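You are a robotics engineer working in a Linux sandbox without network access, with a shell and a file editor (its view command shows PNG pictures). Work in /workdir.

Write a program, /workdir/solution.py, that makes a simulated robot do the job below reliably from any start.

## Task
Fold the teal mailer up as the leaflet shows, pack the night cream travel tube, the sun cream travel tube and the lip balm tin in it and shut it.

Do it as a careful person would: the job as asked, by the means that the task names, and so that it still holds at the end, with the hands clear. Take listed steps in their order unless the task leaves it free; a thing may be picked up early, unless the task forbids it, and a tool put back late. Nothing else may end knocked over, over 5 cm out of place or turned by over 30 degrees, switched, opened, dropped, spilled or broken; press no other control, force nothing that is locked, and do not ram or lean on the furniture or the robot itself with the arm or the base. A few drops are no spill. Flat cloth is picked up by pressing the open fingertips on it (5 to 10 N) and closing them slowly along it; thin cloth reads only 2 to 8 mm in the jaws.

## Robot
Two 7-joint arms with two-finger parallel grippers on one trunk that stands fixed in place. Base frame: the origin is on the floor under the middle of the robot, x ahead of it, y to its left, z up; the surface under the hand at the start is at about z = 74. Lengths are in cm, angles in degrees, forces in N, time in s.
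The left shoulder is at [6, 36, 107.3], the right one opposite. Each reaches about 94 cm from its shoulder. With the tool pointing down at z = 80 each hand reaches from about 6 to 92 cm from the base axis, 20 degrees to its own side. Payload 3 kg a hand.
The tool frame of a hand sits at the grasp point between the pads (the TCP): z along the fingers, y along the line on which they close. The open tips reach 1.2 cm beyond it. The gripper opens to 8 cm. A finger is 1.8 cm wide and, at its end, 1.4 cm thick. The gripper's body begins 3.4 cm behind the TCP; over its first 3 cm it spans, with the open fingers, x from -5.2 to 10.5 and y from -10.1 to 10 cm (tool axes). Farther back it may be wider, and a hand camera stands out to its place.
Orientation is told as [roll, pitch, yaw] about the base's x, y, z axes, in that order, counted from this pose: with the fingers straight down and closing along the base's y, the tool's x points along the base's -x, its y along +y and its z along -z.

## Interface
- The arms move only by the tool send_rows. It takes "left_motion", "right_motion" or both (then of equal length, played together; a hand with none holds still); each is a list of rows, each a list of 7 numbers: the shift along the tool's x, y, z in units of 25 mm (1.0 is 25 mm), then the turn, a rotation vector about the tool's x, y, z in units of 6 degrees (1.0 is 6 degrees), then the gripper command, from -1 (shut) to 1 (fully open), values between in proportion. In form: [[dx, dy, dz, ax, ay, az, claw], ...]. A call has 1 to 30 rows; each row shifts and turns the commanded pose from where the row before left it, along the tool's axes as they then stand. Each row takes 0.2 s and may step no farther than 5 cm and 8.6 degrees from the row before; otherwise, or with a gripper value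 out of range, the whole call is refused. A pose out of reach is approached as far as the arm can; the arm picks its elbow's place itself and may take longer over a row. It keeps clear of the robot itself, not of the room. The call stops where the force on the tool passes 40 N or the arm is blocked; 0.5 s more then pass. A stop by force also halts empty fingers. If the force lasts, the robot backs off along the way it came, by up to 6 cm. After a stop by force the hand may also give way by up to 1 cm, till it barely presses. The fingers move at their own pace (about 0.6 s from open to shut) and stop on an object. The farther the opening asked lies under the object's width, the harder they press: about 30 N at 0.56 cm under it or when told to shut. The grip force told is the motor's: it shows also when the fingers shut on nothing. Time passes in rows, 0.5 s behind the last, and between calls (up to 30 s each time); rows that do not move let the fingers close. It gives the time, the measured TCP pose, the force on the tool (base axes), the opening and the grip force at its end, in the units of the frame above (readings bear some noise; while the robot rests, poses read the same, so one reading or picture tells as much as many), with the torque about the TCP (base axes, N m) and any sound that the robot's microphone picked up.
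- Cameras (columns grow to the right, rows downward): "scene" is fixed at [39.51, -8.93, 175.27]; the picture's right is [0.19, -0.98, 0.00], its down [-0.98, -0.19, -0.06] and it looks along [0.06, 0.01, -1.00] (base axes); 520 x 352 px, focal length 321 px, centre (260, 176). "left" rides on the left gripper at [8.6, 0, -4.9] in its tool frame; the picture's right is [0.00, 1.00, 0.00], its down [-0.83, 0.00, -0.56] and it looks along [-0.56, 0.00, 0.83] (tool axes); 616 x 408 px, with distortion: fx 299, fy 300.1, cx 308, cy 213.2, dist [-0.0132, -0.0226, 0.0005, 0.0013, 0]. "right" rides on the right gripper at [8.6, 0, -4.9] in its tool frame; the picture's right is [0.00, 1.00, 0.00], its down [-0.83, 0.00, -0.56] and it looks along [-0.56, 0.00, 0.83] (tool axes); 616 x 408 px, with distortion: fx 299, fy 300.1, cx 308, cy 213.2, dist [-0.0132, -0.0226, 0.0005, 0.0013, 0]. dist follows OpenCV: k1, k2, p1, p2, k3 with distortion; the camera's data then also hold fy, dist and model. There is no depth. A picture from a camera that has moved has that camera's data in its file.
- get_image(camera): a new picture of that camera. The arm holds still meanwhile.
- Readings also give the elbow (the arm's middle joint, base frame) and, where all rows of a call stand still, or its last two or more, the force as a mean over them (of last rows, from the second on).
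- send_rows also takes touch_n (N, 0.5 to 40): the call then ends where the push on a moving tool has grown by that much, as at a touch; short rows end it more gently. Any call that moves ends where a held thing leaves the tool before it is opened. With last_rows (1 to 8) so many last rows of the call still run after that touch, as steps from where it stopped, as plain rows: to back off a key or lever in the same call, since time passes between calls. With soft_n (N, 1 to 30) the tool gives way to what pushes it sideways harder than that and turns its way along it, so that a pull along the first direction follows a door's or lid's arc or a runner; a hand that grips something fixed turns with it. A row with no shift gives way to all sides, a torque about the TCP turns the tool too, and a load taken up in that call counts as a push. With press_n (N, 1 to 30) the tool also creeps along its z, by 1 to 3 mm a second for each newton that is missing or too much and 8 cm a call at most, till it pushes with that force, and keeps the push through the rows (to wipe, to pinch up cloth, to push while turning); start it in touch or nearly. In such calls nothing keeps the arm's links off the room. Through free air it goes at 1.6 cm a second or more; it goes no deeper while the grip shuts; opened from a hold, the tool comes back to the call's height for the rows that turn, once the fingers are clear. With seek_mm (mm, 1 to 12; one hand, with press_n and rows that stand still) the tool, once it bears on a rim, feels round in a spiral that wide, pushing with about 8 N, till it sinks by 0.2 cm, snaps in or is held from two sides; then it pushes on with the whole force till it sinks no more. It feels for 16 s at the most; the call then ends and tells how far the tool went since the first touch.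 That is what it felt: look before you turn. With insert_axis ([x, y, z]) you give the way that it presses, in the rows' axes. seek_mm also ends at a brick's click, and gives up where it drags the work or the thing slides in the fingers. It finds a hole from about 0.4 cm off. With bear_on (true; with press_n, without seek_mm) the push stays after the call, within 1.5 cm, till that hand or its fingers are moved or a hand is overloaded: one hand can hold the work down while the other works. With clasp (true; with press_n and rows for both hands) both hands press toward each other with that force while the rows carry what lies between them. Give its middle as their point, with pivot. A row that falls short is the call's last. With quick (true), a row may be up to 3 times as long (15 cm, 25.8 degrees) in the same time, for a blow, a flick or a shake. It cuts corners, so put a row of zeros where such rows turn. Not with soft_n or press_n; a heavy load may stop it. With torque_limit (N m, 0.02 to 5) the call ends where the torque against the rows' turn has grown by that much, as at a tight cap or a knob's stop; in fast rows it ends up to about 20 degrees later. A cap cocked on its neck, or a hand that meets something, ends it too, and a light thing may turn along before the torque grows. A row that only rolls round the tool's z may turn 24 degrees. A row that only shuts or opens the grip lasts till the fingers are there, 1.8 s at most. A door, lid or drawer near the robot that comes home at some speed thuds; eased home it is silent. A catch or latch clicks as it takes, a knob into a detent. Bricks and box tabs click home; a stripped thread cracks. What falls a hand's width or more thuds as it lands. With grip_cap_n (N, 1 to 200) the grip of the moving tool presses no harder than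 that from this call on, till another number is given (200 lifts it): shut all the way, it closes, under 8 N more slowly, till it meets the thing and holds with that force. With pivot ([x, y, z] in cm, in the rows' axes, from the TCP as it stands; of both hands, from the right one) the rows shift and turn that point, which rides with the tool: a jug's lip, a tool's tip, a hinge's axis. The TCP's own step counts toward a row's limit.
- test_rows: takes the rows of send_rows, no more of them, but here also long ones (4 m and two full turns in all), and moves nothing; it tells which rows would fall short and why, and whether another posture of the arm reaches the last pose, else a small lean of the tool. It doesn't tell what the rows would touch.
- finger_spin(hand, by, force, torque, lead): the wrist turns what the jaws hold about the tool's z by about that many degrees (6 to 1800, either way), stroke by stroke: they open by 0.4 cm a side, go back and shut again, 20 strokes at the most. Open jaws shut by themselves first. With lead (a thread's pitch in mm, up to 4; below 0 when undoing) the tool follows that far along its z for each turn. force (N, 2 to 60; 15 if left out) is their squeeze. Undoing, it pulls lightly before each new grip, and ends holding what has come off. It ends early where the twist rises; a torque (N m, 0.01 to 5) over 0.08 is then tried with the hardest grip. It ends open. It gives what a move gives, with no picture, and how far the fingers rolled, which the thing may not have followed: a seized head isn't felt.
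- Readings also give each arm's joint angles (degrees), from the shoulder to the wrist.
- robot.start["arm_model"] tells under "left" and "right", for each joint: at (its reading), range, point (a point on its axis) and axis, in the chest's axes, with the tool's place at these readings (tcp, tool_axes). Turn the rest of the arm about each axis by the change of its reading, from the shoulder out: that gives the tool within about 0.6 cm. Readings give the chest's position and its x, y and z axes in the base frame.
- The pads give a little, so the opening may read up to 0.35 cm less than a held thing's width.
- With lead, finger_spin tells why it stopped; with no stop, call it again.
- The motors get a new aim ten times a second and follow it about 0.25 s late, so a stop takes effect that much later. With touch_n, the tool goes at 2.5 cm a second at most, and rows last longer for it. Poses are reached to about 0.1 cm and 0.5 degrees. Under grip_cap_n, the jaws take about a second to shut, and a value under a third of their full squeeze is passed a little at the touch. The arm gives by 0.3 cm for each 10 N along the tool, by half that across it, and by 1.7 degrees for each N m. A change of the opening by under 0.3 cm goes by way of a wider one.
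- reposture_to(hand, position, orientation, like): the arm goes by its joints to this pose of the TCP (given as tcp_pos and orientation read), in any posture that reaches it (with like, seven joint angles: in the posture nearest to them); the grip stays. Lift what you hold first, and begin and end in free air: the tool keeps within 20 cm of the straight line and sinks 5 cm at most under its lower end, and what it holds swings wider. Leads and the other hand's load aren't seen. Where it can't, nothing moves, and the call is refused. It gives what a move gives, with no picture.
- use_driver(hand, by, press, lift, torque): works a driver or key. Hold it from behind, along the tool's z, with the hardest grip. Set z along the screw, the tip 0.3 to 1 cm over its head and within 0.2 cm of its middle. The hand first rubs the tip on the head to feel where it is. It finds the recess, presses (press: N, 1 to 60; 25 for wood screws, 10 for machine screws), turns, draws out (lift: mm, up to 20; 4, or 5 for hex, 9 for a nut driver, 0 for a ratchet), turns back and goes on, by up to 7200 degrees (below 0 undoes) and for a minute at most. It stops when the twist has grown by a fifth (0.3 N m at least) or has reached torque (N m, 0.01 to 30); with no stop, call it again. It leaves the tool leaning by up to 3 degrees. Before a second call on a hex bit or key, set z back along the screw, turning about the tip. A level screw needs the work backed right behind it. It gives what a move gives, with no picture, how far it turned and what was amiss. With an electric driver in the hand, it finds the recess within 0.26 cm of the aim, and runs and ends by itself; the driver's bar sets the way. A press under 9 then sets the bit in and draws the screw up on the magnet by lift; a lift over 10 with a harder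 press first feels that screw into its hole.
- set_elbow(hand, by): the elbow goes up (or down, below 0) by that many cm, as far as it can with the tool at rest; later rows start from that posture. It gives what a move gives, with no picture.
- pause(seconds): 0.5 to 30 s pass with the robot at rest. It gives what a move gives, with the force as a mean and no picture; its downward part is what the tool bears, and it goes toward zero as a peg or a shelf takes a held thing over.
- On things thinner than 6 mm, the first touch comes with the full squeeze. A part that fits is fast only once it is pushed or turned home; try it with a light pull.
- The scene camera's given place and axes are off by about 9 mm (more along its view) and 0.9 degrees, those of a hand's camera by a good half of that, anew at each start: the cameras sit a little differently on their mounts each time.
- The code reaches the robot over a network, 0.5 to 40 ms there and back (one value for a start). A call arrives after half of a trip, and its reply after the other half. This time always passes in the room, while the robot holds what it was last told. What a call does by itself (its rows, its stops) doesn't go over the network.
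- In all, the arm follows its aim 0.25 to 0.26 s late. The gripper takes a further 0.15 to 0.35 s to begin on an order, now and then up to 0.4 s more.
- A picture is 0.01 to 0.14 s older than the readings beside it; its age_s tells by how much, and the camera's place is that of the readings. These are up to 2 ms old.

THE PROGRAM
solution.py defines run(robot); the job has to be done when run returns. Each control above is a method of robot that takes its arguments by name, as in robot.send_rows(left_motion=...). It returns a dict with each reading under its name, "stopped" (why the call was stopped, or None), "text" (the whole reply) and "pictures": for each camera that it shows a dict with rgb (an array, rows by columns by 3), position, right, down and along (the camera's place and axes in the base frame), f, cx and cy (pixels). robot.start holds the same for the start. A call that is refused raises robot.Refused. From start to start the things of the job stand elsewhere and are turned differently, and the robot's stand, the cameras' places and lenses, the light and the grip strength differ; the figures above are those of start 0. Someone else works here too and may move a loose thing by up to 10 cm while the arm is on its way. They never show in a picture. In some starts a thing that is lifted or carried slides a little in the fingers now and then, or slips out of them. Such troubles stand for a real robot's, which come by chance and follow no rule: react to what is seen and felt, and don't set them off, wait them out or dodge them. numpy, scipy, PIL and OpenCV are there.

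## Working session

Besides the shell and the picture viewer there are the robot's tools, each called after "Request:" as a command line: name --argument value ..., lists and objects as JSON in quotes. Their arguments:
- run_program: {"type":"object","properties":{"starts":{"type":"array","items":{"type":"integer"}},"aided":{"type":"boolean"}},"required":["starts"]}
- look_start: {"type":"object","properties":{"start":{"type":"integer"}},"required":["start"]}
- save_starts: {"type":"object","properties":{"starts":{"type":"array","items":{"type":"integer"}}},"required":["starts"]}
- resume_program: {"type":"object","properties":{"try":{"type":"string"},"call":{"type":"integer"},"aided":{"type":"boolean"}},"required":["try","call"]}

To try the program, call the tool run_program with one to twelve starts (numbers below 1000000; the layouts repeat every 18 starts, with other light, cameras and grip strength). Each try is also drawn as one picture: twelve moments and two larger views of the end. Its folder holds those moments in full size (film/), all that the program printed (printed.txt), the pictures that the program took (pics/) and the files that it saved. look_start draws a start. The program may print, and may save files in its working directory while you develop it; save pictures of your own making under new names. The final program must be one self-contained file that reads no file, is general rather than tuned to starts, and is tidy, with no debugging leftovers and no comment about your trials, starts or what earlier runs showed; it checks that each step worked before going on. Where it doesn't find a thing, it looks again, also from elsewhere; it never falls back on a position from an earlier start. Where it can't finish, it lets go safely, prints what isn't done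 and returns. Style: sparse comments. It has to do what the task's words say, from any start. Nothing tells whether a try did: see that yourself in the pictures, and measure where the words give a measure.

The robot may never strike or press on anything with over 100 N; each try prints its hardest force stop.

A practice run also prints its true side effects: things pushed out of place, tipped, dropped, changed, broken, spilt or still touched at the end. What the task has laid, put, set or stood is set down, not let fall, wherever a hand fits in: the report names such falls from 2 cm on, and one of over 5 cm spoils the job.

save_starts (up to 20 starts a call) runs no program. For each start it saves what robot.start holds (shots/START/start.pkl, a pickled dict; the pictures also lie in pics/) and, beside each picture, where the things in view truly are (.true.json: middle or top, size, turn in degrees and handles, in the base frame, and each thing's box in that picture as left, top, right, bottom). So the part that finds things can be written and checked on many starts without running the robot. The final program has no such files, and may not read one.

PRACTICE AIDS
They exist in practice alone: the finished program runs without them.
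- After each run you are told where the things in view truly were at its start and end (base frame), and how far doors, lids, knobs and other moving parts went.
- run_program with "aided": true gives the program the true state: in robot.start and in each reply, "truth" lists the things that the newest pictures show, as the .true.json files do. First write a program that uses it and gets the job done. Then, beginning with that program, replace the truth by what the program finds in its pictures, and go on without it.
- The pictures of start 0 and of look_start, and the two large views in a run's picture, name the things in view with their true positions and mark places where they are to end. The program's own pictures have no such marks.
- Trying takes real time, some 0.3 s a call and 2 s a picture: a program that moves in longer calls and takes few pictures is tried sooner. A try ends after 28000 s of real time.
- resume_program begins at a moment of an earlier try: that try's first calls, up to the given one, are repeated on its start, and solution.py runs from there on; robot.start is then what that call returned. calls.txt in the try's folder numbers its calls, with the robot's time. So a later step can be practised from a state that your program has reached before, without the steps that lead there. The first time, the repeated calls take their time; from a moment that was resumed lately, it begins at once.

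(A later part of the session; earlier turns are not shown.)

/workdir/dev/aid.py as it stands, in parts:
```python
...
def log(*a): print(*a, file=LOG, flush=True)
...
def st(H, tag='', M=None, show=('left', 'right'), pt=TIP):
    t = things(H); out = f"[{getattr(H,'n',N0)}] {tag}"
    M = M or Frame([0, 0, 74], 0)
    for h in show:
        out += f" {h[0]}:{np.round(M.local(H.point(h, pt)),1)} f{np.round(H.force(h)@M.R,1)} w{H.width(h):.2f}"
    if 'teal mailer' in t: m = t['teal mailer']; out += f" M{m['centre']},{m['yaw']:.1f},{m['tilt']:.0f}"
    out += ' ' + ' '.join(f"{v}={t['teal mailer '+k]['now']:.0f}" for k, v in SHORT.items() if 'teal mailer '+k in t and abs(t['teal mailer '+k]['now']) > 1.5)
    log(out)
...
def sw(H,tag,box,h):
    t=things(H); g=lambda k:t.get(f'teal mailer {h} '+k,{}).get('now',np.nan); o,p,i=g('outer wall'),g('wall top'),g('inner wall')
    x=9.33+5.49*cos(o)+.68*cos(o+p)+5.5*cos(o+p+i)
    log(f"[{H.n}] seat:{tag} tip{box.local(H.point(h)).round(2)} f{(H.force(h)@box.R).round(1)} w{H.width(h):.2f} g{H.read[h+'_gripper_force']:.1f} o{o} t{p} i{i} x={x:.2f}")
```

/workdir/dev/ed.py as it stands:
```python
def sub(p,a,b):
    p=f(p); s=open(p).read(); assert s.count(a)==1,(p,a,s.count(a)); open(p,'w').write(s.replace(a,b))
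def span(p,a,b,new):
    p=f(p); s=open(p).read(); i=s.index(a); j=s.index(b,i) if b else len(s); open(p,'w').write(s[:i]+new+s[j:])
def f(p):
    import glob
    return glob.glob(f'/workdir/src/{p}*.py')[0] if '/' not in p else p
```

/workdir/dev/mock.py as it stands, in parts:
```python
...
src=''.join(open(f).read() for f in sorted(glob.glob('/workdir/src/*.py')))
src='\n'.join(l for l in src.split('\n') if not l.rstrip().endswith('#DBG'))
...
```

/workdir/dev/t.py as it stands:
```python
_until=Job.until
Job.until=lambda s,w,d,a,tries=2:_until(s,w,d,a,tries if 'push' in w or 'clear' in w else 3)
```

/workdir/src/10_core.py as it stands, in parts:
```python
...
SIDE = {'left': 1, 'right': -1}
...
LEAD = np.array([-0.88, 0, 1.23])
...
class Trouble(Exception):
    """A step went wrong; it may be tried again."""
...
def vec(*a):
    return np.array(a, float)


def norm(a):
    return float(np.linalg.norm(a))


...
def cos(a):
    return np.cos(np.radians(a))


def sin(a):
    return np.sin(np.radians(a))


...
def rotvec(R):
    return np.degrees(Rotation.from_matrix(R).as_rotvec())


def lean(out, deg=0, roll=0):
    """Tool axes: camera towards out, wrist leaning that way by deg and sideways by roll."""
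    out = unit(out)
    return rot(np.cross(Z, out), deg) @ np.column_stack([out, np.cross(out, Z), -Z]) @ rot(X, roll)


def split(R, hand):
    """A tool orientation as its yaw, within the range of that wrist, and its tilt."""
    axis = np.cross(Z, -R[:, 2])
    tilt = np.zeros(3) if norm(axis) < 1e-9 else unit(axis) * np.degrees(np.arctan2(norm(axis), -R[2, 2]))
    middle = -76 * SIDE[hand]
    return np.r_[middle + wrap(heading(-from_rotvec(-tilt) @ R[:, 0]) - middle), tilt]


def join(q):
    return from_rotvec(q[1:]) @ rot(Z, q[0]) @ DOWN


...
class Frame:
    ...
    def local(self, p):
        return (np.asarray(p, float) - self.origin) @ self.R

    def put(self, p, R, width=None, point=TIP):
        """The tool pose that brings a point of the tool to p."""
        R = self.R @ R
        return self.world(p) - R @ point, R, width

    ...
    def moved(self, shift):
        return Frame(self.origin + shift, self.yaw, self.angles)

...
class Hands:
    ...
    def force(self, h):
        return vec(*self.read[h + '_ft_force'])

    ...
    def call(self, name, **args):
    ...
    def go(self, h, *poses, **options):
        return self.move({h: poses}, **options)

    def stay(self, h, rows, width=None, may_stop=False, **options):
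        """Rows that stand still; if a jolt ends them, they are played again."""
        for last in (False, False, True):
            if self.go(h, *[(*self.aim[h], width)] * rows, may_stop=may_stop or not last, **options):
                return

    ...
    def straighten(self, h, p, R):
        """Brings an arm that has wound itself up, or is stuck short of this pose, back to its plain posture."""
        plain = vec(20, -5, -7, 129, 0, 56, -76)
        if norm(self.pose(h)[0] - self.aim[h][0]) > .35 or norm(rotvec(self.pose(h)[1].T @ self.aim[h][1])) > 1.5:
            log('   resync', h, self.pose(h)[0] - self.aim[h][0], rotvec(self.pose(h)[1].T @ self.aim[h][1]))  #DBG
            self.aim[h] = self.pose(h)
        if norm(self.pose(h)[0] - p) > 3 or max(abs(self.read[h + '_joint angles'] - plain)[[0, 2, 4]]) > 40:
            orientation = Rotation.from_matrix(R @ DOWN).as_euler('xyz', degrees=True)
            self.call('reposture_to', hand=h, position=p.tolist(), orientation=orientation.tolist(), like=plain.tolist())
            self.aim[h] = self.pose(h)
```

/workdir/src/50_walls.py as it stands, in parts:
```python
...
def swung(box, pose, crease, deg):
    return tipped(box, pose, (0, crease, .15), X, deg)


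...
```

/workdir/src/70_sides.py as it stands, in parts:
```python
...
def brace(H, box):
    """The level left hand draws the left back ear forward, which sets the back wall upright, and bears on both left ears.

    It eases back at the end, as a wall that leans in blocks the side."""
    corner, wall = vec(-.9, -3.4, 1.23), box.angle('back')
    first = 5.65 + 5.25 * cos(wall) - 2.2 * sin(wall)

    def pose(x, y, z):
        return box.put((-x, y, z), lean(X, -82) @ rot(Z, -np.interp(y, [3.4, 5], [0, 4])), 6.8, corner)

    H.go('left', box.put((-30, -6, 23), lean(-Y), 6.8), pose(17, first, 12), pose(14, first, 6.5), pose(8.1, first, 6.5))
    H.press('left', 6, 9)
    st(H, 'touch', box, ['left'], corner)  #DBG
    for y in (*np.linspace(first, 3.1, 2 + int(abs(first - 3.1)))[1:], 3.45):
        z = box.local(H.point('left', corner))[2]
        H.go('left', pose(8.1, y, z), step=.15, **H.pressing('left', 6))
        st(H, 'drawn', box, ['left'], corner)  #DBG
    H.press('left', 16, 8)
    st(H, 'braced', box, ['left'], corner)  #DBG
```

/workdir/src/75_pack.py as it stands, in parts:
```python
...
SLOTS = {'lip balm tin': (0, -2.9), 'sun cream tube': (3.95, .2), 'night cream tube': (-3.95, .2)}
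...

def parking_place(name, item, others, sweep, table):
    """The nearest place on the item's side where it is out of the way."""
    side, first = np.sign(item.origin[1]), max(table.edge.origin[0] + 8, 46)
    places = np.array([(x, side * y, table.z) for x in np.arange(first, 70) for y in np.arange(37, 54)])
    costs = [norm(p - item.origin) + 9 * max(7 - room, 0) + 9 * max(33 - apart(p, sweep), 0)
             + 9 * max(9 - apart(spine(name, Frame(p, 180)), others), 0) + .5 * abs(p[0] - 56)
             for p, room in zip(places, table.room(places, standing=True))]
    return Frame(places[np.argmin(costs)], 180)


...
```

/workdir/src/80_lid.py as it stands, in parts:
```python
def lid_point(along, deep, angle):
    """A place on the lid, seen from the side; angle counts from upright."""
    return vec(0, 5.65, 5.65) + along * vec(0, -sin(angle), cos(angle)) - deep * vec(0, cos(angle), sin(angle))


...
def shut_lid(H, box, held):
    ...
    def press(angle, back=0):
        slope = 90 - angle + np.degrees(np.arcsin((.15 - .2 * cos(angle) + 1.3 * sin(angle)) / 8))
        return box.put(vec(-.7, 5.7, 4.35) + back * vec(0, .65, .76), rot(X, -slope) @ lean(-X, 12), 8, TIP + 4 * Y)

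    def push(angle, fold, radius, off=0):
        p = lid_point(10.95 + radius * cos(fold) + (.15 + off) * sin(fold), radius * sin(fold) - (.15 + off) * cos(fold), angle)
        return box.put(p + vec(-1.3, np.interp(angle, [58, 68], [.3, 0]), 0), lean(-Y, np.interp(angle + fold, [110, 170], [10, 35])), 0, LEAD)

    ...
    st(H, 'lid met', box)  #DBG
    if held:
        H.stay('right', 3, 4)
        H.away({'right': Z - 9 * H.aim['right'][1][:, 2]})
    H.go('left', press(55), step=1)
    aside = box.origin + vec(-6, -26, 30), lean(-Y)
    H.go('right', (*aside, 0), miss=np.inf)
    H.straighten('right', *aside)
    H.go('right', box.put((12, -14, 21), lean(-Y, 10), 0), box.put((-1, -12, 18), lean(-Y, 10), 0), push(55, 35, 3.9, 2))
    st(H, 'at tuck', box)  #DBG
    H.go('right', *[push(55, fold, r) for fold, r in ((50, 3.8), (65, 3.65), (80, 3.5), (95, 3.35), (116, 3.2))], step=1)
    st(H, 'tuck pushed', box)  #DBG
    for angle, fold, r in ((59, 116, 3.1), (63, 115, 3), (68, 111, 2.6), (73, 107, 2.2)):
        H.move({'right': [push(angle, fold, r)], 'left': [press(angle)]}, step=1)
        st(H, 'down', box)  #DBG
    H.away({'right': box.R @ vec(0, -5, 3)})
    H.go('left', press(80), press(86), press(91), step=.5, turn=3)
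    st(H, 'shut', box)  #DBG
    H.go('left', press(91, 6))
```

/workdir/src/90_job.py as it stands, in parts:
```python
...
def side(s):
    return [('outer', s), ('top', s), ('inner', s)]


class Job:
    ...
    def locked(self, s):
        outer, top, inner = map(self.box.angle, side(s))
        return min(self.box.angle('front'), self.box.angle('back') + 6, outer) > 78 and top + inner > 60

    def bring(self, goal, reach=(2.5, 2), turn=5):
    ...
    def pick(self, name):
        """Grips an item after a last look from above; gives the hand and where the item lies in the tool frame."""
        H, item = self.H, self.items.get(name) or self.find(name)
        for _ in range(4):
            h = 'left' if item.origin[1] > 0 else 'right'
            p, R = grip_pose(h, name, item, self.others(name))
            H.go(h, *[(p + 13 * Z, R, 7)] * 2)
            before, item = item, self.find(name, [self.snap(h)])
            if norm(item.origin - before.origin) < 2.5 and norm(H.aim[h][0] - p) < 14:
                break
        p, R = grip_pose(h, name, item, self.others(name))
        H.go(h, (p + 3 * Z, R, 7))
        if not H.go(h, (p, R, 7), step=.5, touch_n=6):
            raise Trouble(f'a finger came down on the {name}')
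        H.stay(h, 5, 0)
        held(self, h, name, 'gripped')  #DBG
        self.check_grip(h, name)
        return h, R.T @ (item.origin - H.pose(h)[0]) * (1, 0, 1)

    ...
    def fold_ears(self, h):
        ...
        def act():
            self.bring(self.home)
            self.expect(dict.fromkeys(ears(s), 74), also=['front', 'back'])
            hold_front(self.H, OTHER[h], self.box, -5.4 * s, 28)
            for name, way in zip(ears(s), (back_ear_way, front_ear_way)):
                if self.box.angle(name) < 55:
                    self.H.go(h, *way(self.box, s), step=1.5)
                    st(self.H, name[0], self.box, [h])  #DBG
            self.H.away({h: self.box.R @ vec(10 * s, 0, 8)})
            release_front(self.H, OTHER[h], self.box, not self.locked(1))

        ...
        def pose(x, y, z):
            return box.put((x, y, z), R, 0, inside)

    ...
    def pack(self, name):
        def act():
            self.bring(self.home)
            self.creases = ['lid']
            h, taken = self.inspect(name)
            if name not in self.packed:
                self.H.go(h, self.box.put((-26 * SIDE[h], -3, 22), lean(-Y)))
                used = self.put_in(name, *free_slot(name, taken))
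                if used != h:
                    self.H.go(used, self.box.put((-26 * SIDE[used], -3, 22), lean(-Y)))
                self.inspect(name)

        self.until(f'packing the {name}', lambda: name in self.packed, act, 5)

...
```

```bash
cd /workdir && for k in 63 69; do dev/L 069 $k '' 190 | sed -n '/braced/,/== the left side/p' | grep -E 'braced|rolled|raised|seat:(closed|pressed|seated)|look|heard|stopp' | sed -E 's/ lfe=[0-9]+//; s/ l:[^w]*w[0-9.]+ r:/ r:/'; done; dev/L 069 71 '' 190 | sed -n '/== the front wall/,/pressed/p' | cut -c1-170; dev/L 069 63 '' 190 | sed -n '/== the front wall/,/pressed/p' | cut -c1-170
```

```text
[197] braced l:[-8. 3.3 5.2] f[-2. 0.7 14.5] w6.79 M[53.9, -0.1, 74.1],-90.0,0 F=91 B=91 rfe=93 lbe=83 rbe=87 ro=41
[202] raised r:[10.7 -1.5 10.2] f[0.4 -0.2 -0.4] w0.01 M[53.9, -0.1, 74.1],-89.0,0 rfe=93 lbe=83 rbe=89 ro=87 rt=4 ri=3
[203] rolled r:[7.9 -1.4 1.8] f[-0.8 -0.2 0.8] w4.00 M[53.9, -0.1, 74.1],-90.0,0 F=92 rfe=91 lbe=84 rbe=89 ro=87 rt=75 ri=71
[206] seat:closed tip[9.17 -1.43 1.82] f[3.1 -2.7 1.6] w0.91 g19.1 o90.1 t68.3 i111.7 x=8.70
[209] seat:pressed tip[9.16 -1.31 1.39] f[5.4 -3.1 13.3] w0.96 g4.4 o90.0 t68.4 i111.3 x=8.67
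[211] seat:seated tip[9.09 -1.27 1.37] f[4.7 -3.9 17.8] w1.36 g0.3 o89.9 t69.4 i106.9 x=8.34
[214] seat:closed tip[9.16 -1.45 1.74] f[1.7 1.1 0.3] w0.89 g26.4 o90.2 t66.4 i113.5 x=8.70
[217] seat:pressed tip[9.14 -1.45 1.73] f[5.2 -3.5 14.5] w0.89 g26.6 o90.3 t66.3 i113.6 x=8.70
[219] seat:seated tip[9.05 -1.41 1.37] f[4. -4.1 15.5] w1.41 g0.4 o89.9 t69.4 i107.1 x=8.36
[222] seat:closed tip[9.09 -1.57 1.76] f[0.9 0.1 0.4] w0.91 g17.7 o90.2 t66.4 i113.5 x=8.70
[225] seat:pressed tip[9.1 -1.48 1.38] f[3.7 -6.5 15.3] w0.92 g4.4 o90.0 t68.6 i111.3 x=8.69
[227] seat:seated tip[9.05 -1.47 1.37] f[1.5 -7.2 18.5] w1.34 g0.0 o89.8 t69.8 i107.0 x=8.39
[230] seat:closed tip[9.08 -1.53 1.78] f[2.8 0.3 2.3] w0.91 g10.0 o90.2 t66.0 i113.8 x=8.69
[233] seat:pressed tip[9.07 -1.45 1.37] f[5.2 -4.6 14.4] w0.92 g4.3 o90.1 t68.4 i111.5 x=8.69
[235] seat:seated tip[9. -1.4 1.34] f[2.9 -4.5 16.4] w1.33 g0.8 o89.9 t69.5 i107.1 x=8.37
[243] look [54. 0.] -89.4 fit0.93 mis0.007 err[0.1 0.1] -0.4 F=70/nan B=69/nan rbe=75/85 rfe=75/89 ro=50/52 rt=44/41 ri=63/68 lbe=75/85/92
[255] braced l:[-8.1 3.3 5.2] f[-1.7 -2.9 14.2] w6.79 M[54.0, -0.1, 74.1],-89.0,0 F=91 rfe=89 lbe=87 rbe=86 ro=51 ri=68
[260] rolled r:[7.8 -1.3 1.9] f[0.5 -0.4 -0.1] w3.98 M[54.0, -0.1, 74.1],-90.0,0 F=91 rfe=90 lbe=88 rbe=89 ro=87 rt=55 ri=91
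[263] seat:closed tip[9.13 -1.37 1.75] f[1.8 1.3 1.2] w0.94 g8.1 o90.2 t65.2 i114.6 x=8.69
[266] seat:pressed tip[9.12 -1.25 1.33] f[4.5 -2.5 12.9] w1.00 g4.6 o89.8 t75.9 i103.8 x=8.64
 (268) heard: click, click
[268] seat:seated tip[8.93 -1.16 1.18] f[0.4 -5. 17.7] w1.34 g0.1 o90.5 t86.3 i94.2 x=8.70
[276] look [54.2 0.] -89.6 fit0.89 mis0.008 err[0.1 0.1] 0.4 F=92/nan B=88/nan rbe=89/nan rfe=88/90 ro=91/90 rt=89/86 ri=89/93 lbe=76/85/91
[195] braced l:[-8.1 3.3 5.2] f[-3.2 -2.7 15.5] w6.80 M[54.3, -0.2, 74.1],-91.0,0 F=91 B=89 rfe=93 lbe=84 rbe=86 ro=41
[200] raised r:[10.7 -1.5 10.2] f[0.8 0.1 0.2] w0.00 M[54.3, -0.3, 74.1],-91.0,0 rfe=93 lbe=84 rbe=89 ro=87 rt=4 ri=3
[201] rolled r:[7.7 -1.5 1.9] f[-2.9 0.2 1.5] w4.04 M[54.3, -0.3, 74.1],-91.0,0 F=92 rfe=93 lbe=84 rbe=89 ro=89 rt=74 ri=70
[204] seat:closed tip[9.13 -1.55 1.91] f[3.7 0.2 1.] w0.93 g8.5 o90.0 t69.2 i110.8 x=8.69
[207] seat:pressed tip[9.08 -1.48 1.36] f[6. -2. 12.6] w1.00 g2.6 o90.0 t68.7 i110.3 x=8.60
[209] seat:seated tip[9. -1.41 1.34] f[0.9 -4.7 17.4] w1.41 g0.2 o89.8 t69.7 i105.8 x=8.26
[212] seat:closed tip[9.08 -1.53 1.8] f[-0.1 1. -0.2] w0.93 g9.0 o90.2 t64.9 i114.9 x=8.69
[215] seat:pressed tip[9.08 -1.49 1.37] f[3.3 -5. 13.5] w1.01 g3.3 o90.0 t68.5 i110.9 x=8.64
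[217] seat:seated tip[9.01 -1.47 1.37] f[1.2 -5.6 18.8] w1.42 g0.1 o89.8 t70.0 i106.1 x=8.32
[220] seat:closed tip[9.1 -1.5 1.83] f[3. -1.2 0.3] w0.89 g14.4 o90.3 t64.6 i115.2 x=8.70
[223] seat:pressed tip[9.08 -1.39 1.36] f[4. -1.7 12.7] w0.99 g3.5 o90.0 t68.3 i111.2 x=8.65
[225] seat:seated tip[9.01 -1.38 1.35] f[1.5 -5.3 19.3] w1.36 g0.1 o89.8 t69.7 i106.6 x=8.34
[228] seat:closed tip[9.09 -1.56 1.82] f[-0.7 1. -0.2] w0.89 g14.2 o90.2 t64.5 i115.3 x=8.70
[231] seat:pressed tip[9.08 -1.45 1.35] f[3.8 -5.9 14.3] w0.97 g2.6 o90.0 t69.1 i110.2 x=8.63
[233] seat:seated tip[9.02 -1.41 1.35] f[0.2 -5.9 18.2] w1.38 g0.8 o89.7 t69.8 i106.3 x=8.32
[241] look [54.5 -0.4] -90.7 fit0.94 mis0.006 err[0.1 -0.1] 0.3 F=69/nan B=69/nan rbe=76/86 rfe=75/89 ro=51/52 rt=42/40 ri=65/69 lbe=75/nan/94
[253] braced l:[-8. 3.3 5.1] f[-1.8 -1.3 16.9] w6.79 M[54.5, -0.4, 74.1],-91.0,0 F=90 rfe=89 lbe=86 rbe=87 ro=51 ri=68
[258] rolled r:[7.9 -1.6 2.] f[-1. -0.1 0.1] w4.03 M[54.5, -0.4, 74.1],-91.0,0 F=91 rfe=89 lbe=87 rbe=89 ro=87 rt=52 ri=95
[261] seat:closed tip[9.04 -1.56 1.9] f[-3.5 -0.1 -0.1] w0.90 g14.6 o90.4 t61.3 i118.3 x=8.69
[264] seat:pressed tip[9.05 -1.54 1.89] f[-0.9 -4.7 14.2] w0.90 g14.6 o90.4 t61.6 i118.0 x=8.69
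[266] seat:seated tip[8.95 -1.46 1.36] f[-0.3 -3.2 15.7] w1.44 g0.6 o89.7 t69.7 i106.2 x=8.30
[269] seat:closed tip[9.06 -1.44 1.66] f[-0.3 -2. 0.2] w0.93 g8.4 o90.4 t62.2 i117.5 x=8.70
[272] seat:pressed tip[9.05 -1.37 1.22] f[1.5 -4.2 12.6] w1.00 g3.6 o89.6 t80.0 i99.6 x=8.62
 (273) heard: click, click
[274] seat:seated tip[8.95 -1.37 1.14] f[0.2 -7.8 17.3] w1.34 g0.0 o90.5 t87.6 i92.9 x=8.70
[282] look [54.7 -0.5] -91.3 fit0.89 mis0.008 err[0.1 -0.] 0.7 F=93/nan B=89/nan rbe=89/90 rfe=89/90 ro=90/90 rt=89/87 ri=89/92 lbe=76/nan/94
== the front wall t=90
== pushing the blank to the table edge t=90
 push to [52.02 -5. 73.98] 24.656264221278377 {'left': (20.8, 0, 0, 0), 'right': (-18.3, -5.17, 267, 267)}
 riding at 0.2 {'left': (0.15014560679030353), 'right': (0.31012874628031284)}
 resync left [0.14 0.36 -0.06] [0.1 0.1 0.2]
[63] look [66.3 5.] 66.1 fit0.97 mis0.003 err[0.1 -0.] 0.1
== pushing the blank to the table edge t=105
 push to [51.7 2.1 73.98] 21.096238084200536 {'left': (14.2, 8.4, 0, 0), 'right': (-18.3, -5.17, 267, 267)}
 resync left [0.21 -0.15 0.27] [-0.4 0.1 -0.]
[81] look [51.4 2.5] 22.8 fit0.97 mis0.003 err[0. 0.] -0.2
== pushing the blank to the table edge t=136
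 push to [45.99 3.2 73.98] -37.154335061161305 {'left': (-7.7, 24.4, 180, 180), 'right': (14.2, -8.4, 0, 0)}
 (90) stopped in row 3 (left hand): FORCE at 40 N
[94] look [48. 2.4] -13.2 fit0.99 mis0.003 err[0.1 0.] -0.2
== pushing the blank to the table edge t=159
 push to [44.46 -1.59 73.98] -73.15482859084648 {'left': (-7.7, 24.4, 180, 180), 'right': (18.3, 5.17, 87, 267)}
 (103) stopped in row 4 (left hand): FORCE at 40 N
[108] look [45.8 -0.6] -41.9 fit1.00 mis0.002 err[0.1 -0.] 0.1
== pushing the blank to the table edge t=185
 push to [44.23 0. 73.98] -90.0 {'left': (-12.75, 17.8, 180, 180), 'right': (14.2, -8.4, 0, 0)}
 (115) stopped in row 3 (left hand): FORCE at 40 N
 resync right [-0.2 0.22 0.31] [0.2 0. -0.]
[119] look [45. -0.5] -59.3 fit1.00 mis0.002 err[0.1 0.] -0.3
== pushing the blank to the table edge t=202
 push to [44.23 0. 73.98] -90.0 {'left': (-7.7, 24.4, 180, 180), 'right': (20.8, 0, 0, 0)}
 resync left [0.27 -0.22 0.4] [0. 0. 0.]
[132] look [44.6 -0.4] -88.9 fit1.00 mis0.002 err[0.1 0.] 0.1
[136] pressed l:[-0.1 0.6 0.8] f[-1.6 -3. 19.1] w8.02 M[44.6, -0.4, 74.1],-89.0,0 
== the front wall t=87
== pushing the blank to the table edge t=87
 push to [48.98 0. 73.98] -90.0 {'left': (-20.8, 0, 180, 180), 'right': (18.3, 5.17, 87, 87)}
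 (58) stopped in row 2 (left hand): FORCE at 40 N
[62] look [53.3 2.3] -68.0 fit0.99 mis0.002 err[-0. 0.1] 0.0
== pushing the blank to the table edge t=103
 push to [48.98 0. 73.98] -90.00000000000001 {'left': (-20.8, 0, 180, 180), 'right': (18.3, 5.17, 87, 87)}
[75] look [48.8 -0.] -89.5 fit1.00 mis0.003 err[0. 0.1] 0.5
[79] pressed l:[-0.1 0.6 0.8] f[-2.8 -2.4 18.2] w8.00 M[48.8, -0.1, 74.1],-90.0,0 
```

```bash
cd /workdir && cat > /tmp/a.py <<'E'
import re,glob
for d in sorted(glob.glob('/workdir/runs/06[89]_start*')):
    L=open(d+'/log.txt').read().split('\n'); o=''
    for i,l in enumerate(L):
        if 'braced' in l:
            nx=L[i:i+30]; g=lambda k:next((x for x in nx if k in x),'')
            f=lambda s,ks:' '.join(re.findall(r'\b(?:%s)=-?\d+'%ks,s))
            print(d[-11:],f(l,'F|B'),'|',f(g('let go'),'F|B'),'|',f(g('rolled'),'F|B|rfe|rbe|rt|ri'),'|',re.findall(r't\d\d\.\d',g('seat:pressed')), re.findall(r'r:(\[.*?\]) f(\[.*?\])',g('] led')))
print()
for d in sorted(glob.glob('/workdir/runs/06[89]_start*')):
    for l in open(d+'/log.txt'):
        if 'at tuck' in l: print(re.findall(r'r:\[.*?\] f(\[.*?\])',l)[0].replace('  ',' '),f(l,'L|T'),end='; ')
E
python3 /tmp/a.py
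cat > dev/t2.py <<'E'
def run(robot):
    H=Hands(robot); h='left'
    def e(tag): log(tag,(H.pose(h)[0]-H.aim[h][0]).round(2),rotvec(H.aim[h][1].T@H.pose(h)[1]).round(1),H.force(h).round(1))
    A=(vec(52,26,104),lean(Y),8); B=(vec(50,20,85),lean(-Y,20),8); C=(vec(55,40,78),lean(Y),0)
    for i in range(3):
        H.go(h,A,A); e('A'); H.stay(h,3); e('  A'); H.call('pause',seconds=1); e('  A')
        H.go(h,B); e('B'); H.stay(h,3); e('  B')
    for F in (10,16,6):
        H.go(h,C); H.stay(h,2); e('C'); H.go(h,(vec(55,40,75.3),lean(Y),0),step=.3); H.press(h,F); e('pressed'); H.stay(h,2); e(' stay')
        H.go(h,C); H.stay(h,2); e('C'); H.go(h,A,A); e('A')
E
dev/b dev/t2.py
```

```text
068_start38 F=90 B=89 | F=91 B=89 | F=91 rfe=91 rbe=90 rt=99 ri=42 | ['t82.9'] [('[ 2.5 -5.6  3. ]', '[-1.7  3.3 -2.1]')]
068_start40 F=90 B=92 | F=90 B=92 | F=90 rfe=91 rbe=90 rt=99 ri=42 | ['t83.7'] [('[ 2.6 -5.8  3.1]', '[ 0.4  0.8 -3. ]')]
068_start41 F=90 B=92 | F=90 B=92 | F=91 rfe=90 rbe=90 rt=99 ri=44 | ['t81.1'] [('[ 2.3 -5.6  3. ]', '[ 1.1  2.3 -0.2]')]
068_start43 F=90 B=89 | F=90 B=89 | F=90 rfe=90 rbe=90 rt=99 ri=46 | ['t83.4'] [('[ 2.3 -5.3  2.9]', '[-0.9  1.1  0.5]')]
068_start49 F=90 B=91 | F=90 B=90 | F=90 rfe=90 rbe=90 rt=99 ri=45 | ['t81.6'] [('[ 2.4 -5.7  3. ]', '[-1.7  2.7 -2.8]')]
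068_start49 F=90 B=89 | F=90 B=88 | F=90 rfe=90 rbe=90 rt=99 ri=45 | ['t81.6'] [('[ 2.4 -5.7  3.3]', '[-3.2  3.6 -0.7]')]
068_start50 F=90 B=89 | F=91 B=89 | F=91 rfe=90 rbe=90 rt=99 ri=42 | ['t81.4'] [('[ 2.1 -5.6  3.2]', '[-0.5  1.5 -1.6]')]
068_start51 F=90 B=87 | F=90 B=88 | F=90 rfe=92 rbe=90 rt=99 ri=44 | ['t83.9'] [('[ 2.3 -5.5  2.9]', '[ 2.9  2.4 -0.2]')]
068_start52 F=90 B=88 | F=90 B=88 | F=90 rfe=92 rbe=90 rt=99 ri=47 | ['t83.1'] [('[ 2.3 -5.5  3.4]', '[-3.7  3.7 -2.4]')]
068_start53 F=90 B=90 | F=91 B=90 | F=91 rfe=90 rbe=90 rt=99 ri=41 | ['t83.0'] [('[ 2.2 -5.6  2.9]', '[-2.3  2.1  0.2]')]
068_start54 F=91 B=90 | F=92 B=90 | F=92 rfe=91 rbe=90 rt=74 ri=71 | ['t80.5'] [('[ 2.3 -5.6  3.2]', '[-2.5  3.1 -2.6]')]
068_start60 F=90 B=87 | F=90 B=87 | F=90 rfe=95 rbe=91 rt=99 ri=41 | ['t83.3'] [('[ 2.4 -5.3  2.9]', '[ 0.7  1.9 -1.2]')]
068_start62 F=90 B=91 | F=91 B=90 | F=91 rfe=91 rbe=91 rt=99 ri=41 | ['t82.5'] [('[ 2.3 -5.9  3.3]', '[-0.3  1.9 -3. ]')]
069_start49 F=90 B=91 | F=91 B=91 | F=91 rfe=91 rbe=90 rt=99 ri=44 | ['t83.5'] [('[ 2.5 -5.8  3.1]', '[-0.4  3.2 -3.4]')]
069_start63 F=91 B=91 | F=92 B=90 | F=92 rfe=91 rbe=89 rt=75 ri=71 | ['t68.4'] [('[ 2.3 -5.6  3. ]', '[-1.7  4.   0.8]')]
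069_start63 F=91 | F=91 | F=91 rfe=90 rbe=89 rt=55 ri=91 | ['t75.9'] [('[ 2.4 -5.6  2.9]', '[-4.1  2.6  0.6]')]
069_start64 F=90 B=90 | F=90 B=90 | F=91 rfe=91 rbe=90 rt=99 ri=43 | ['t82.1'] [('[ 2.3 -5.7  2.9]', '[-2.3  2.2 -2.3]')]
069_start65 F=90 B=90 | F=92 B=90 | F=92 rfe=92 rbe=89 rt=74 ri=70 | ['t80.4'] [('[ 2.3 -5.5  3.4]', '[-1.3  3.6 -2.8]')]
069_start66 F=91 B=91 | F=92 B=90 | F=92 rfe=92 rbe=89 rt=76 ri=68 | ['t80.4'] [('[ 2.4 -5.7  3. ]', '[-2.   2.1 -0.1]')]
069_start67 F=90 B=91 | F=91 B=91 | F=91 rfe=90 rbe=90 rt=99 ri=41 | ['t82.0'] [('[ 2.4 -5.7  3. ]', '[-1.5  2.2 -4.6]')]
069_start68 F=91 B=90 | F=92 B=90 | F=91 rfe=90 rbe=90 rt=99 ri=45 | ['t81.7'] [('[ 2.4 -5.6  3.1]', '[-2.4  3.7 -0.7]')]
069_start69 F=91 B=89 | F=92 B=88 | F=92 rfe=93 rbe=89 rt=74 ri=70 | ['t68.7'] [('[ 2.5 -5.6  3.1]', '[-2.9  4.4 -0.3]')]
069_start69 F=90 | F=91 | F=91 rfe=89 rbe=89 rt=52 ri=95 | ['t61.6'] [('[ 2.3 -5.6  3. ]', '[-0.5  1.7 -0.6]')]
069_start70 F=91 B=89 | F=92 B=89 | F=91 rfe=93 rbe=90 rt=99 ri=43 | ['t82.7'] [('[ 2.3 -5.4  3.1]', '[-0.   2.4 -0.9]')]
069_start71 F=90 B=89 | F=92 B=88 | F=91 rfe=91 rbe=91 rt=99 ri=42 | ['t81.3'] [('[ 2.7 -5.7  3.3]', '[-4.1  2.3 -2.9]')]
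069_start72 F=90 B=90 | F=91 B=90 | F=91 rfe=90 rbe=90 rt=99 ri=44 | ['t83.2'] [('[ 2.3 -5.7  3.4]', '[-2.7  3.9 -2.7]')]
069_start73 F=91 B=91 | F=92 B=90 | F=92 rfe=91 rbe=89 rt=80 ri=64 | ['t80.7'] [('[ 2.2 -5.5  3.3]', '[-2.5  3.9 -3.7]')]

[-0.2 0.2 0.6] L=45 T=38; [-0. -0.3 0. ] L=90 T=90; [-0.2 -1.7 1.2] L=48 T=31; [0.7 0. 1.1] L=48 T=32; [ 0.4 -0.3 0.8] L=49 T=26; [-1.3 -0.4 0.7] L=49 T=27; [-0.6 1.3 0.6] L=48 T=31; [ 0.1 -0.3 0.4] L=50 T=26; [-0.5 -0.8 2.4] L=48 T=32; [0.2 0.3 0.1] L=51 T=24; [-1.  0.1 0.5] L=48 T=29; [0.5 0.3 0.7] L=45 T=38; [-0.5 0.4 -0.2] L=46 T=34; [-0.2 -0.9 0.2] L=46 T=35; [-0.4 -0.6 -0.7] L=51 T=26; [-0.2 0.2 0.3] L=50 T=26; [-0.4 -1.1 1.1] L=50 T=27; [-0.3 -1.  0.8] L=47 T=35; [ 0.5 -0.9 -0.9] L=48 T=30; [-0.5 -0.3 0.3] L=47 T=33; [ 0.4 -0.1 0.6] L=47 T=28; [ -0.1 -11.4  1.9] L=39 T=51; [ 0.4 -0.3 0.3] L=49 T=59; [ 0.3 -0.2 1.7] L=47 T=31; 
```

Request:
run_program --starts '[63]' --aided true

```text
start 63: the program ran to its end; ended at 87 s after 39 calls; force stops 0; side effects: none; picture: runs/070_start63/film.png
truly, at the start (base frame, cm): teal mailer middle [53.3, 2.2, 74.1], turned -68.0 degrees; night cream travel tube middle [66.6, 26.1, 74.8], turned -108.0 degrees; teal mailer inside top [53.6, 2.4, 74.3], turned -68.0 degrees; sun cream travel tube middle [61.2, -31.1, 74.8], turned -68.0 degrees; lip balm tin middle [64.9, -21.7, 74.9], turned -180.0 degrees; teal mailer left back ear middle [56.7, 16.0, 74.1], turned to 0.0 degrees (shut 90.0, open 0.0); teal mailer left inner wall middle [46.5, 19.1, 74.1], turned to 0.0 degrees (shut 90.0, open 0.0); teal mailer left wall top middle [47.6, 16.3, 74.1], turned to 0.0 degrees (shut 90.0, open 0.0); teal mailer left outer wall middle [48.8, 13.5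, 74.1], turned to -0.0 degrees (shut 90.0, open 0.0); teal mailer left lid wing middle [65.0, 18.0, 74.1], turned to 0.0 degrees (shut 90.0, open 0.0); teal mailer right inner wall middle [60.1, -14.7, 74.1], turned to 0.0 degrees (shut 90.0, open 0.0); teal mailer right wall top middle [58.9, -11.8, 74.1], turned to 0.0 degrees (shut 90.0, open 0.0); teal mailer back wall middle [61.1, 5.4, 74.1], turned to -0.0 degrees (shut 90.0, open 0.0); teal mailer left front ear middle [41.3, 9.8, 74.1], turned to -0.0 degrees (shut 90.0, open 0.0); teal mailer right outer wall middle [57.8, -9.0, 74.1], turned to -0.0 degrees (shut 90.0, open 0.0); teal mailer right front ear middle [49.9, -11.5, 74.1], turned to -0.0 degrees (shut 90.0, open 0.0)
truly, at the end (base frame, cm): teal mailer middle [53.3, 2.2, 74.1], turned -68.0 degrees; night cream travel tube middle [66.6, 26.1, 74.8], turned -108.0 degrees; teal mailer inside top [53.6, 2.4, 74.3], turned -68.0 degrees; sun cream travel tube middle [61.2, -31.1, 74.8], turned -68.0 degrees; lip balm tin middle [64.9, -21.7, 74.9], turned -180.0 degrees; teal mailer right inner wall middle [60.1, -14.7, 74.1], turned to 0.0 degrees (shut 90.0, open 0.0); teal mailer right wall top middle [58.9, -11.8, 74.1], turned to 0.0 degrees (shut 90.0, open 0.0); teal mailer right outer wall middle [57.8, -9.0, 74.1], turned to -0.0 degrees (shut 90.0, open 0.0); teal mailer right front ear middle [49.9, -11.5, 74.1], turned to -0.0 degrees (shut 90.0, open 0.0); teal mailer left inner wall middle [46.5, 19.1, 74.1], turned to 0.0 degrees (shut 90.0, open 0.0); teal mailer left wall top middle [47.6, 16.3, 74.1], turned to 0.0 degrees (shut 90.0, open 0.0); teal mailer left back ear middle [56.7, 16.0, 74.1], turned to 0.0 degrees (shut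 90.0, open 0.0); teal mailer left outer wall middle [48.8, 13.5, 74.1], turned to -0.0 degrees (shut 90.0, open 0.0); teal mailer right back ear middle [65.2, -5.3, 74.1], turned to 0.0 degrees (shut 90.0, open 0.0); teal mailer left lid wing middle [65.0, 18.0, 74.1], turned to 0.0 degrees (shut 90.0, open 0.0); teal mailer left front ear middle [41.3, 9.8, 74.1], turned to -0.0 degrees (shut 90.0, open 0.0)
truly, parts that move: teal mailer left back ear turns from 90 (shut) to 0 (open) degrees: 0 at the start, 0 to 0 on the way, 0 at the end; teal mailer left inner wall turns from 90 (shut) to 0 (open) degrees: 0 at the start, 0 to 0 on the way, 0 at the end; teal mailer left wall top turns from 90 (shut) to 0 (open) degrees: 0 at the start, 0 to 0 on the way, 0 at the end; teal mailer left outer wall turns from 90 (shut) to 0 (open) degrees: -0 at the start, -0 to -0 on the way, -0 at the end; teal mailer left lid wing turns from 90 (shut) to 0 (open) degrees: 0 at the start, 0 to 0 on the way, 0 at the end; teal mailer right inner wall turns from 90 (shut) to 0 (open) degrees: 0 at the start, 0 to 0 on the way, 0 at the end; teal mailer right wall top turns from 90 (shut) to 0 (open) degrees: 0 at the start, 0 to 0 on the way, 0 at the end; teal mailer back wall turns from 90 (shut) to 0 (open) degrees: -0 at the start, -0 to -0 on the way, -0 at the end
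```

```bash
cd /workdir && cat runs/070_start63/log.txt | sed 's/  */ /g' | paste - - - | cut -c1-220
```

```text
A [-0.03 0. -0.06] [-0.3 -0.1 -0. ] [-0.3 -0.1 1.1]	 A [-0.01 -0.01 -0.06] [-0.3 -0.1 -0.1] [0.6 0.2 0.2]	 A [-0.01 -0.01 -0.06] [-0.3 -0.1 -0.1] [ 1. 0. -0.7]
B [-0.03 -0.02 -0.03] [-0.2 0.2 0. ] [ 0.8 -0.2 0.1]	 B [-0.04 -0.03 -0.03] [-0.1 -0. 0.3] [ 1.1 0.4 -0.1]	A [-0.01 -0.03 0. ] [0.1 0. 0.2] [0.5 0.8 0. ]
 A [-0.01 -0.04 0. ] [0.1 0. 0.1] [ 0. 0.1 -0.4]	 A [-0.01 -0.04 0. ] [0.1 0. 0.1] [ 0.2 -0.3 -0.4]	B [-0.03 0.04 0.02] [-0. -0. -0.1] [-0.4 -0.4 0.1]
 B [-0.04 0.01 0.02] [-0. -0. 0.2] [ 0.2 -0.1 0.4]	A [-0.09 0.01 0. ] [-0.2 0. -0. ] [-0.6 -0.5 -0.7]	 A [-0.09 0. 0. ] [-0.2 0. -0.1] [0.3 0.1 0.7]
 A [-0.09 0. 0. ] [-0.2 0. -0.1] [ 0.1 0.3 -0.7]	B [0.02 0.02 0.03] [ 0.1 -0.1 -0.2] [-0.8 0. 0.6]	 B [0. 0. 0.04] [ 0.1 -0.1 0. ] [-0.4 -0.8 0.2]
C [-0.06 0.02 -0.01] [ 0.1 0.2 -0.3] [-0.5 -0.6 0. ]	pressed [0. 0. 0.] [0. 0. 0.] [-4.2 0.9 10.5]	 stay [0. 0. 0.] [-0. 0. -0.] [-3.4 0.4 10.5]
C [ 0. -0.05 -0.4 ] [0.1 0.1 0.2] [-0.2 -0.3 -0.3]	A [-0.12 -0.02 -0.36] [-0. 0.1 0.1] [ 0. -1.3 -0.3]	C [-0.03 0.02 -0.45] [0.1 0. 0.2] [0.6 0.1 0.5]
pressed [0. 0. 0.] [0. 0. 0.] [-5.9 -1. 15.3]	 stay [0. 0. 0.] [ 0. 0. -0.] [-5.4 -0.8 15.6]	C [ 0.02 0.04 -0.59] [0.1 0. 0.2] [-0.1 0. 0.3]
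A [ 0.01 -0.01 -0.63] [-0.1 0. -0. ] [ 0. 0.9 -0.8]	C [-0.03 -0.04 -0.66] [ 0.1 -0.1 0.2] [ 0. -0.2 -0.2]	pressed [0. 0. 0.] [0. 0. 0.] [-3.4 0.5 7.7]
 stay [0. 0. 0.] [0. 0. 0.] [-3.5 -0.4 8. ]	C [ 0.02 0.01 -0.24] [ 0.2 -0. -0.3] [-0.3 -0.5 -0.3]	A [ 0.08 -0.08 -0.17] [ 0. 0. -0.4] [ 0.7 -0.3 0. ]
```

```bash
cd /workdir && cat > /tmp/e.py <<'E'
exec(open('dev/ed.py').read())
sub('10',"""self.aim[h][0]) > .35 or norm(rotvec(self.pose(h)[1].T @ self.aim[h][1])) > 1.5:
            log('   resync', h, self.pose(h)[0] - self.aim[h][0], rotvec(self.pose(h)[1].T @ self.aim[h][1]))  #DBG
""","""self.aim[h][0]) > .15 or norm(rotvec(self.pose(h)[1].T @ self.aim[h][1])) > .45:
""")
sub('10','''"""Brings an arm that has wound itself up, or is stuck short of this pose, back to its plain posture."""''',
 '''"""Takes up the pose as read; an arm that has wound itself up or is stuck goes back to its plain posture."""''')
sub('80',"""box.put((-1, -12, 18), lean(-Y, 10), 0), push(55, 35, 3.9, 2))""",
 """*[box.put((-1.3, y, z), lean(-Y, 10), 0, LEAD) for y, z in ((-10, 19), (-6, 18), (-6.6, 14))])""")
sub('80',"""    def push(angle, fold, radius, off=0):
        p = lid_point(10.95 + radius * cos(fold) + (.15 + off) * sin(fold), radius * sin(fold) - (.15 + off) * cos(fold), angle)""",
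"""    def push(angle, fold, radius):
        p = lid_point(10.95 + radius * cos(fold) + .15 * sin(fold), radius * sin(fold) - .15 * cos(fold), angle)""")
sub('80',"""    st(H, 'shut', box)  #DBG
    H.go('left', press(91, 6))""","""    st(H, 'shut', box)  #DBG
    H.press('left', 5, 6)
    st(H, 'shut hard', box)  #DBG
    H.go('left', press(91, 6))""")
sub('70',"""    H.press('left', 16, 8)
""","""    H.go('right', swung(box, H.aim['right'], -5.65, 2))
    H.press('right', 10, 2)
    H.press('left', 16, 8)
""")
sub('70',"It eases back at the end, as a wall that leans in blocks the side.","Both walls are eased outwards at the end, as one that leans in blocks the side.")
sub('75',"def parking_place(",'''def crowding(box, item):
    """The shift of the folded mailer that leaves a hand room to grip this item."""
    x, y, _ = box.local(item.origin)
    return box.R @ X * -np.sign(x) * np.clip(26 - abs(x), 0, 15) * (abs(y) < 18)


def parking_place(''')
sub('90',"""        for _ in range(4):
            h = 'left' if item.origin[1] > 0 else 'right'
""","""        for _ in range(4):
            if self.locked(1) and norm(crowding(self.box, item)) > 4:
                raise Trouble(f'the {name} lies too near the mailer')
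            h = 'left' if item.origin[1] > self.box.origin[1] * self.locked(1) else 'right'
""")
sub('90',"""            self.bring(self.home)
            self.creases = ['lid']
""","""            self.bring(self.home.moved(crowding(self.home, self.items[name])))
            self.creases = ['lid']
""")
sub('90',"lambda: name in self.packed, act, 5)","lambda: name in self.packed, act, 7)")
sub('dev/aid.py',"""o{o} t{p} i{i} x={x:.2f}")""","""o{o} t{p} i{i} x={x:.2f} F{t.get('teal mailer front wall',{}).get('now')} B{t.get('teal mailer back wall',{}).get('now')}")""")
E
python3 /tmp/e.py && cat > dev/t3.py <<'E'
_put=Job.put_in
def put_in(J,name,x,y):
    rng=np.random.default_rng(int(J.H.robot.start['left_tcp_pos'][0]*100))
    which,at=list(SLOTS)[rng.integers(3)],rng.uniform(11.5,17)
    if name!=which or getattr(J,'dropped',0): return _put(J,name,x,y)
    H,box,R=J.H,J.box,lean(-Y,3); h,inside=J.pick(name); J.dropped=1; s=-SIDE[h]; src=H.aim[h]
    H.go(h,(src[0]+3.2*Z,src[1],0),*[box.put((s*a,-2,z),R,0,inside) for a,z in((23,3.2),(20,7.3),(at,7.3))],step=2)
    H.stay(h,3,7); log('DROP',name,at)
    raise Trouble('test drop')
Job.put_in=put_in
E
echo > dev/t.py; dev/b dev/t3.py && python3 dev/mock.py | tr '\n' ';'
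```

```text
the left ears 39;the right ears 38;loosening the right side 22;the right side wall 130;the left side wall 68;packing the lip balm tin 31;packing the sun cream tube 23;packing the night cream tube 26;the left wing 30;the right wing 27;the lid 37;
```

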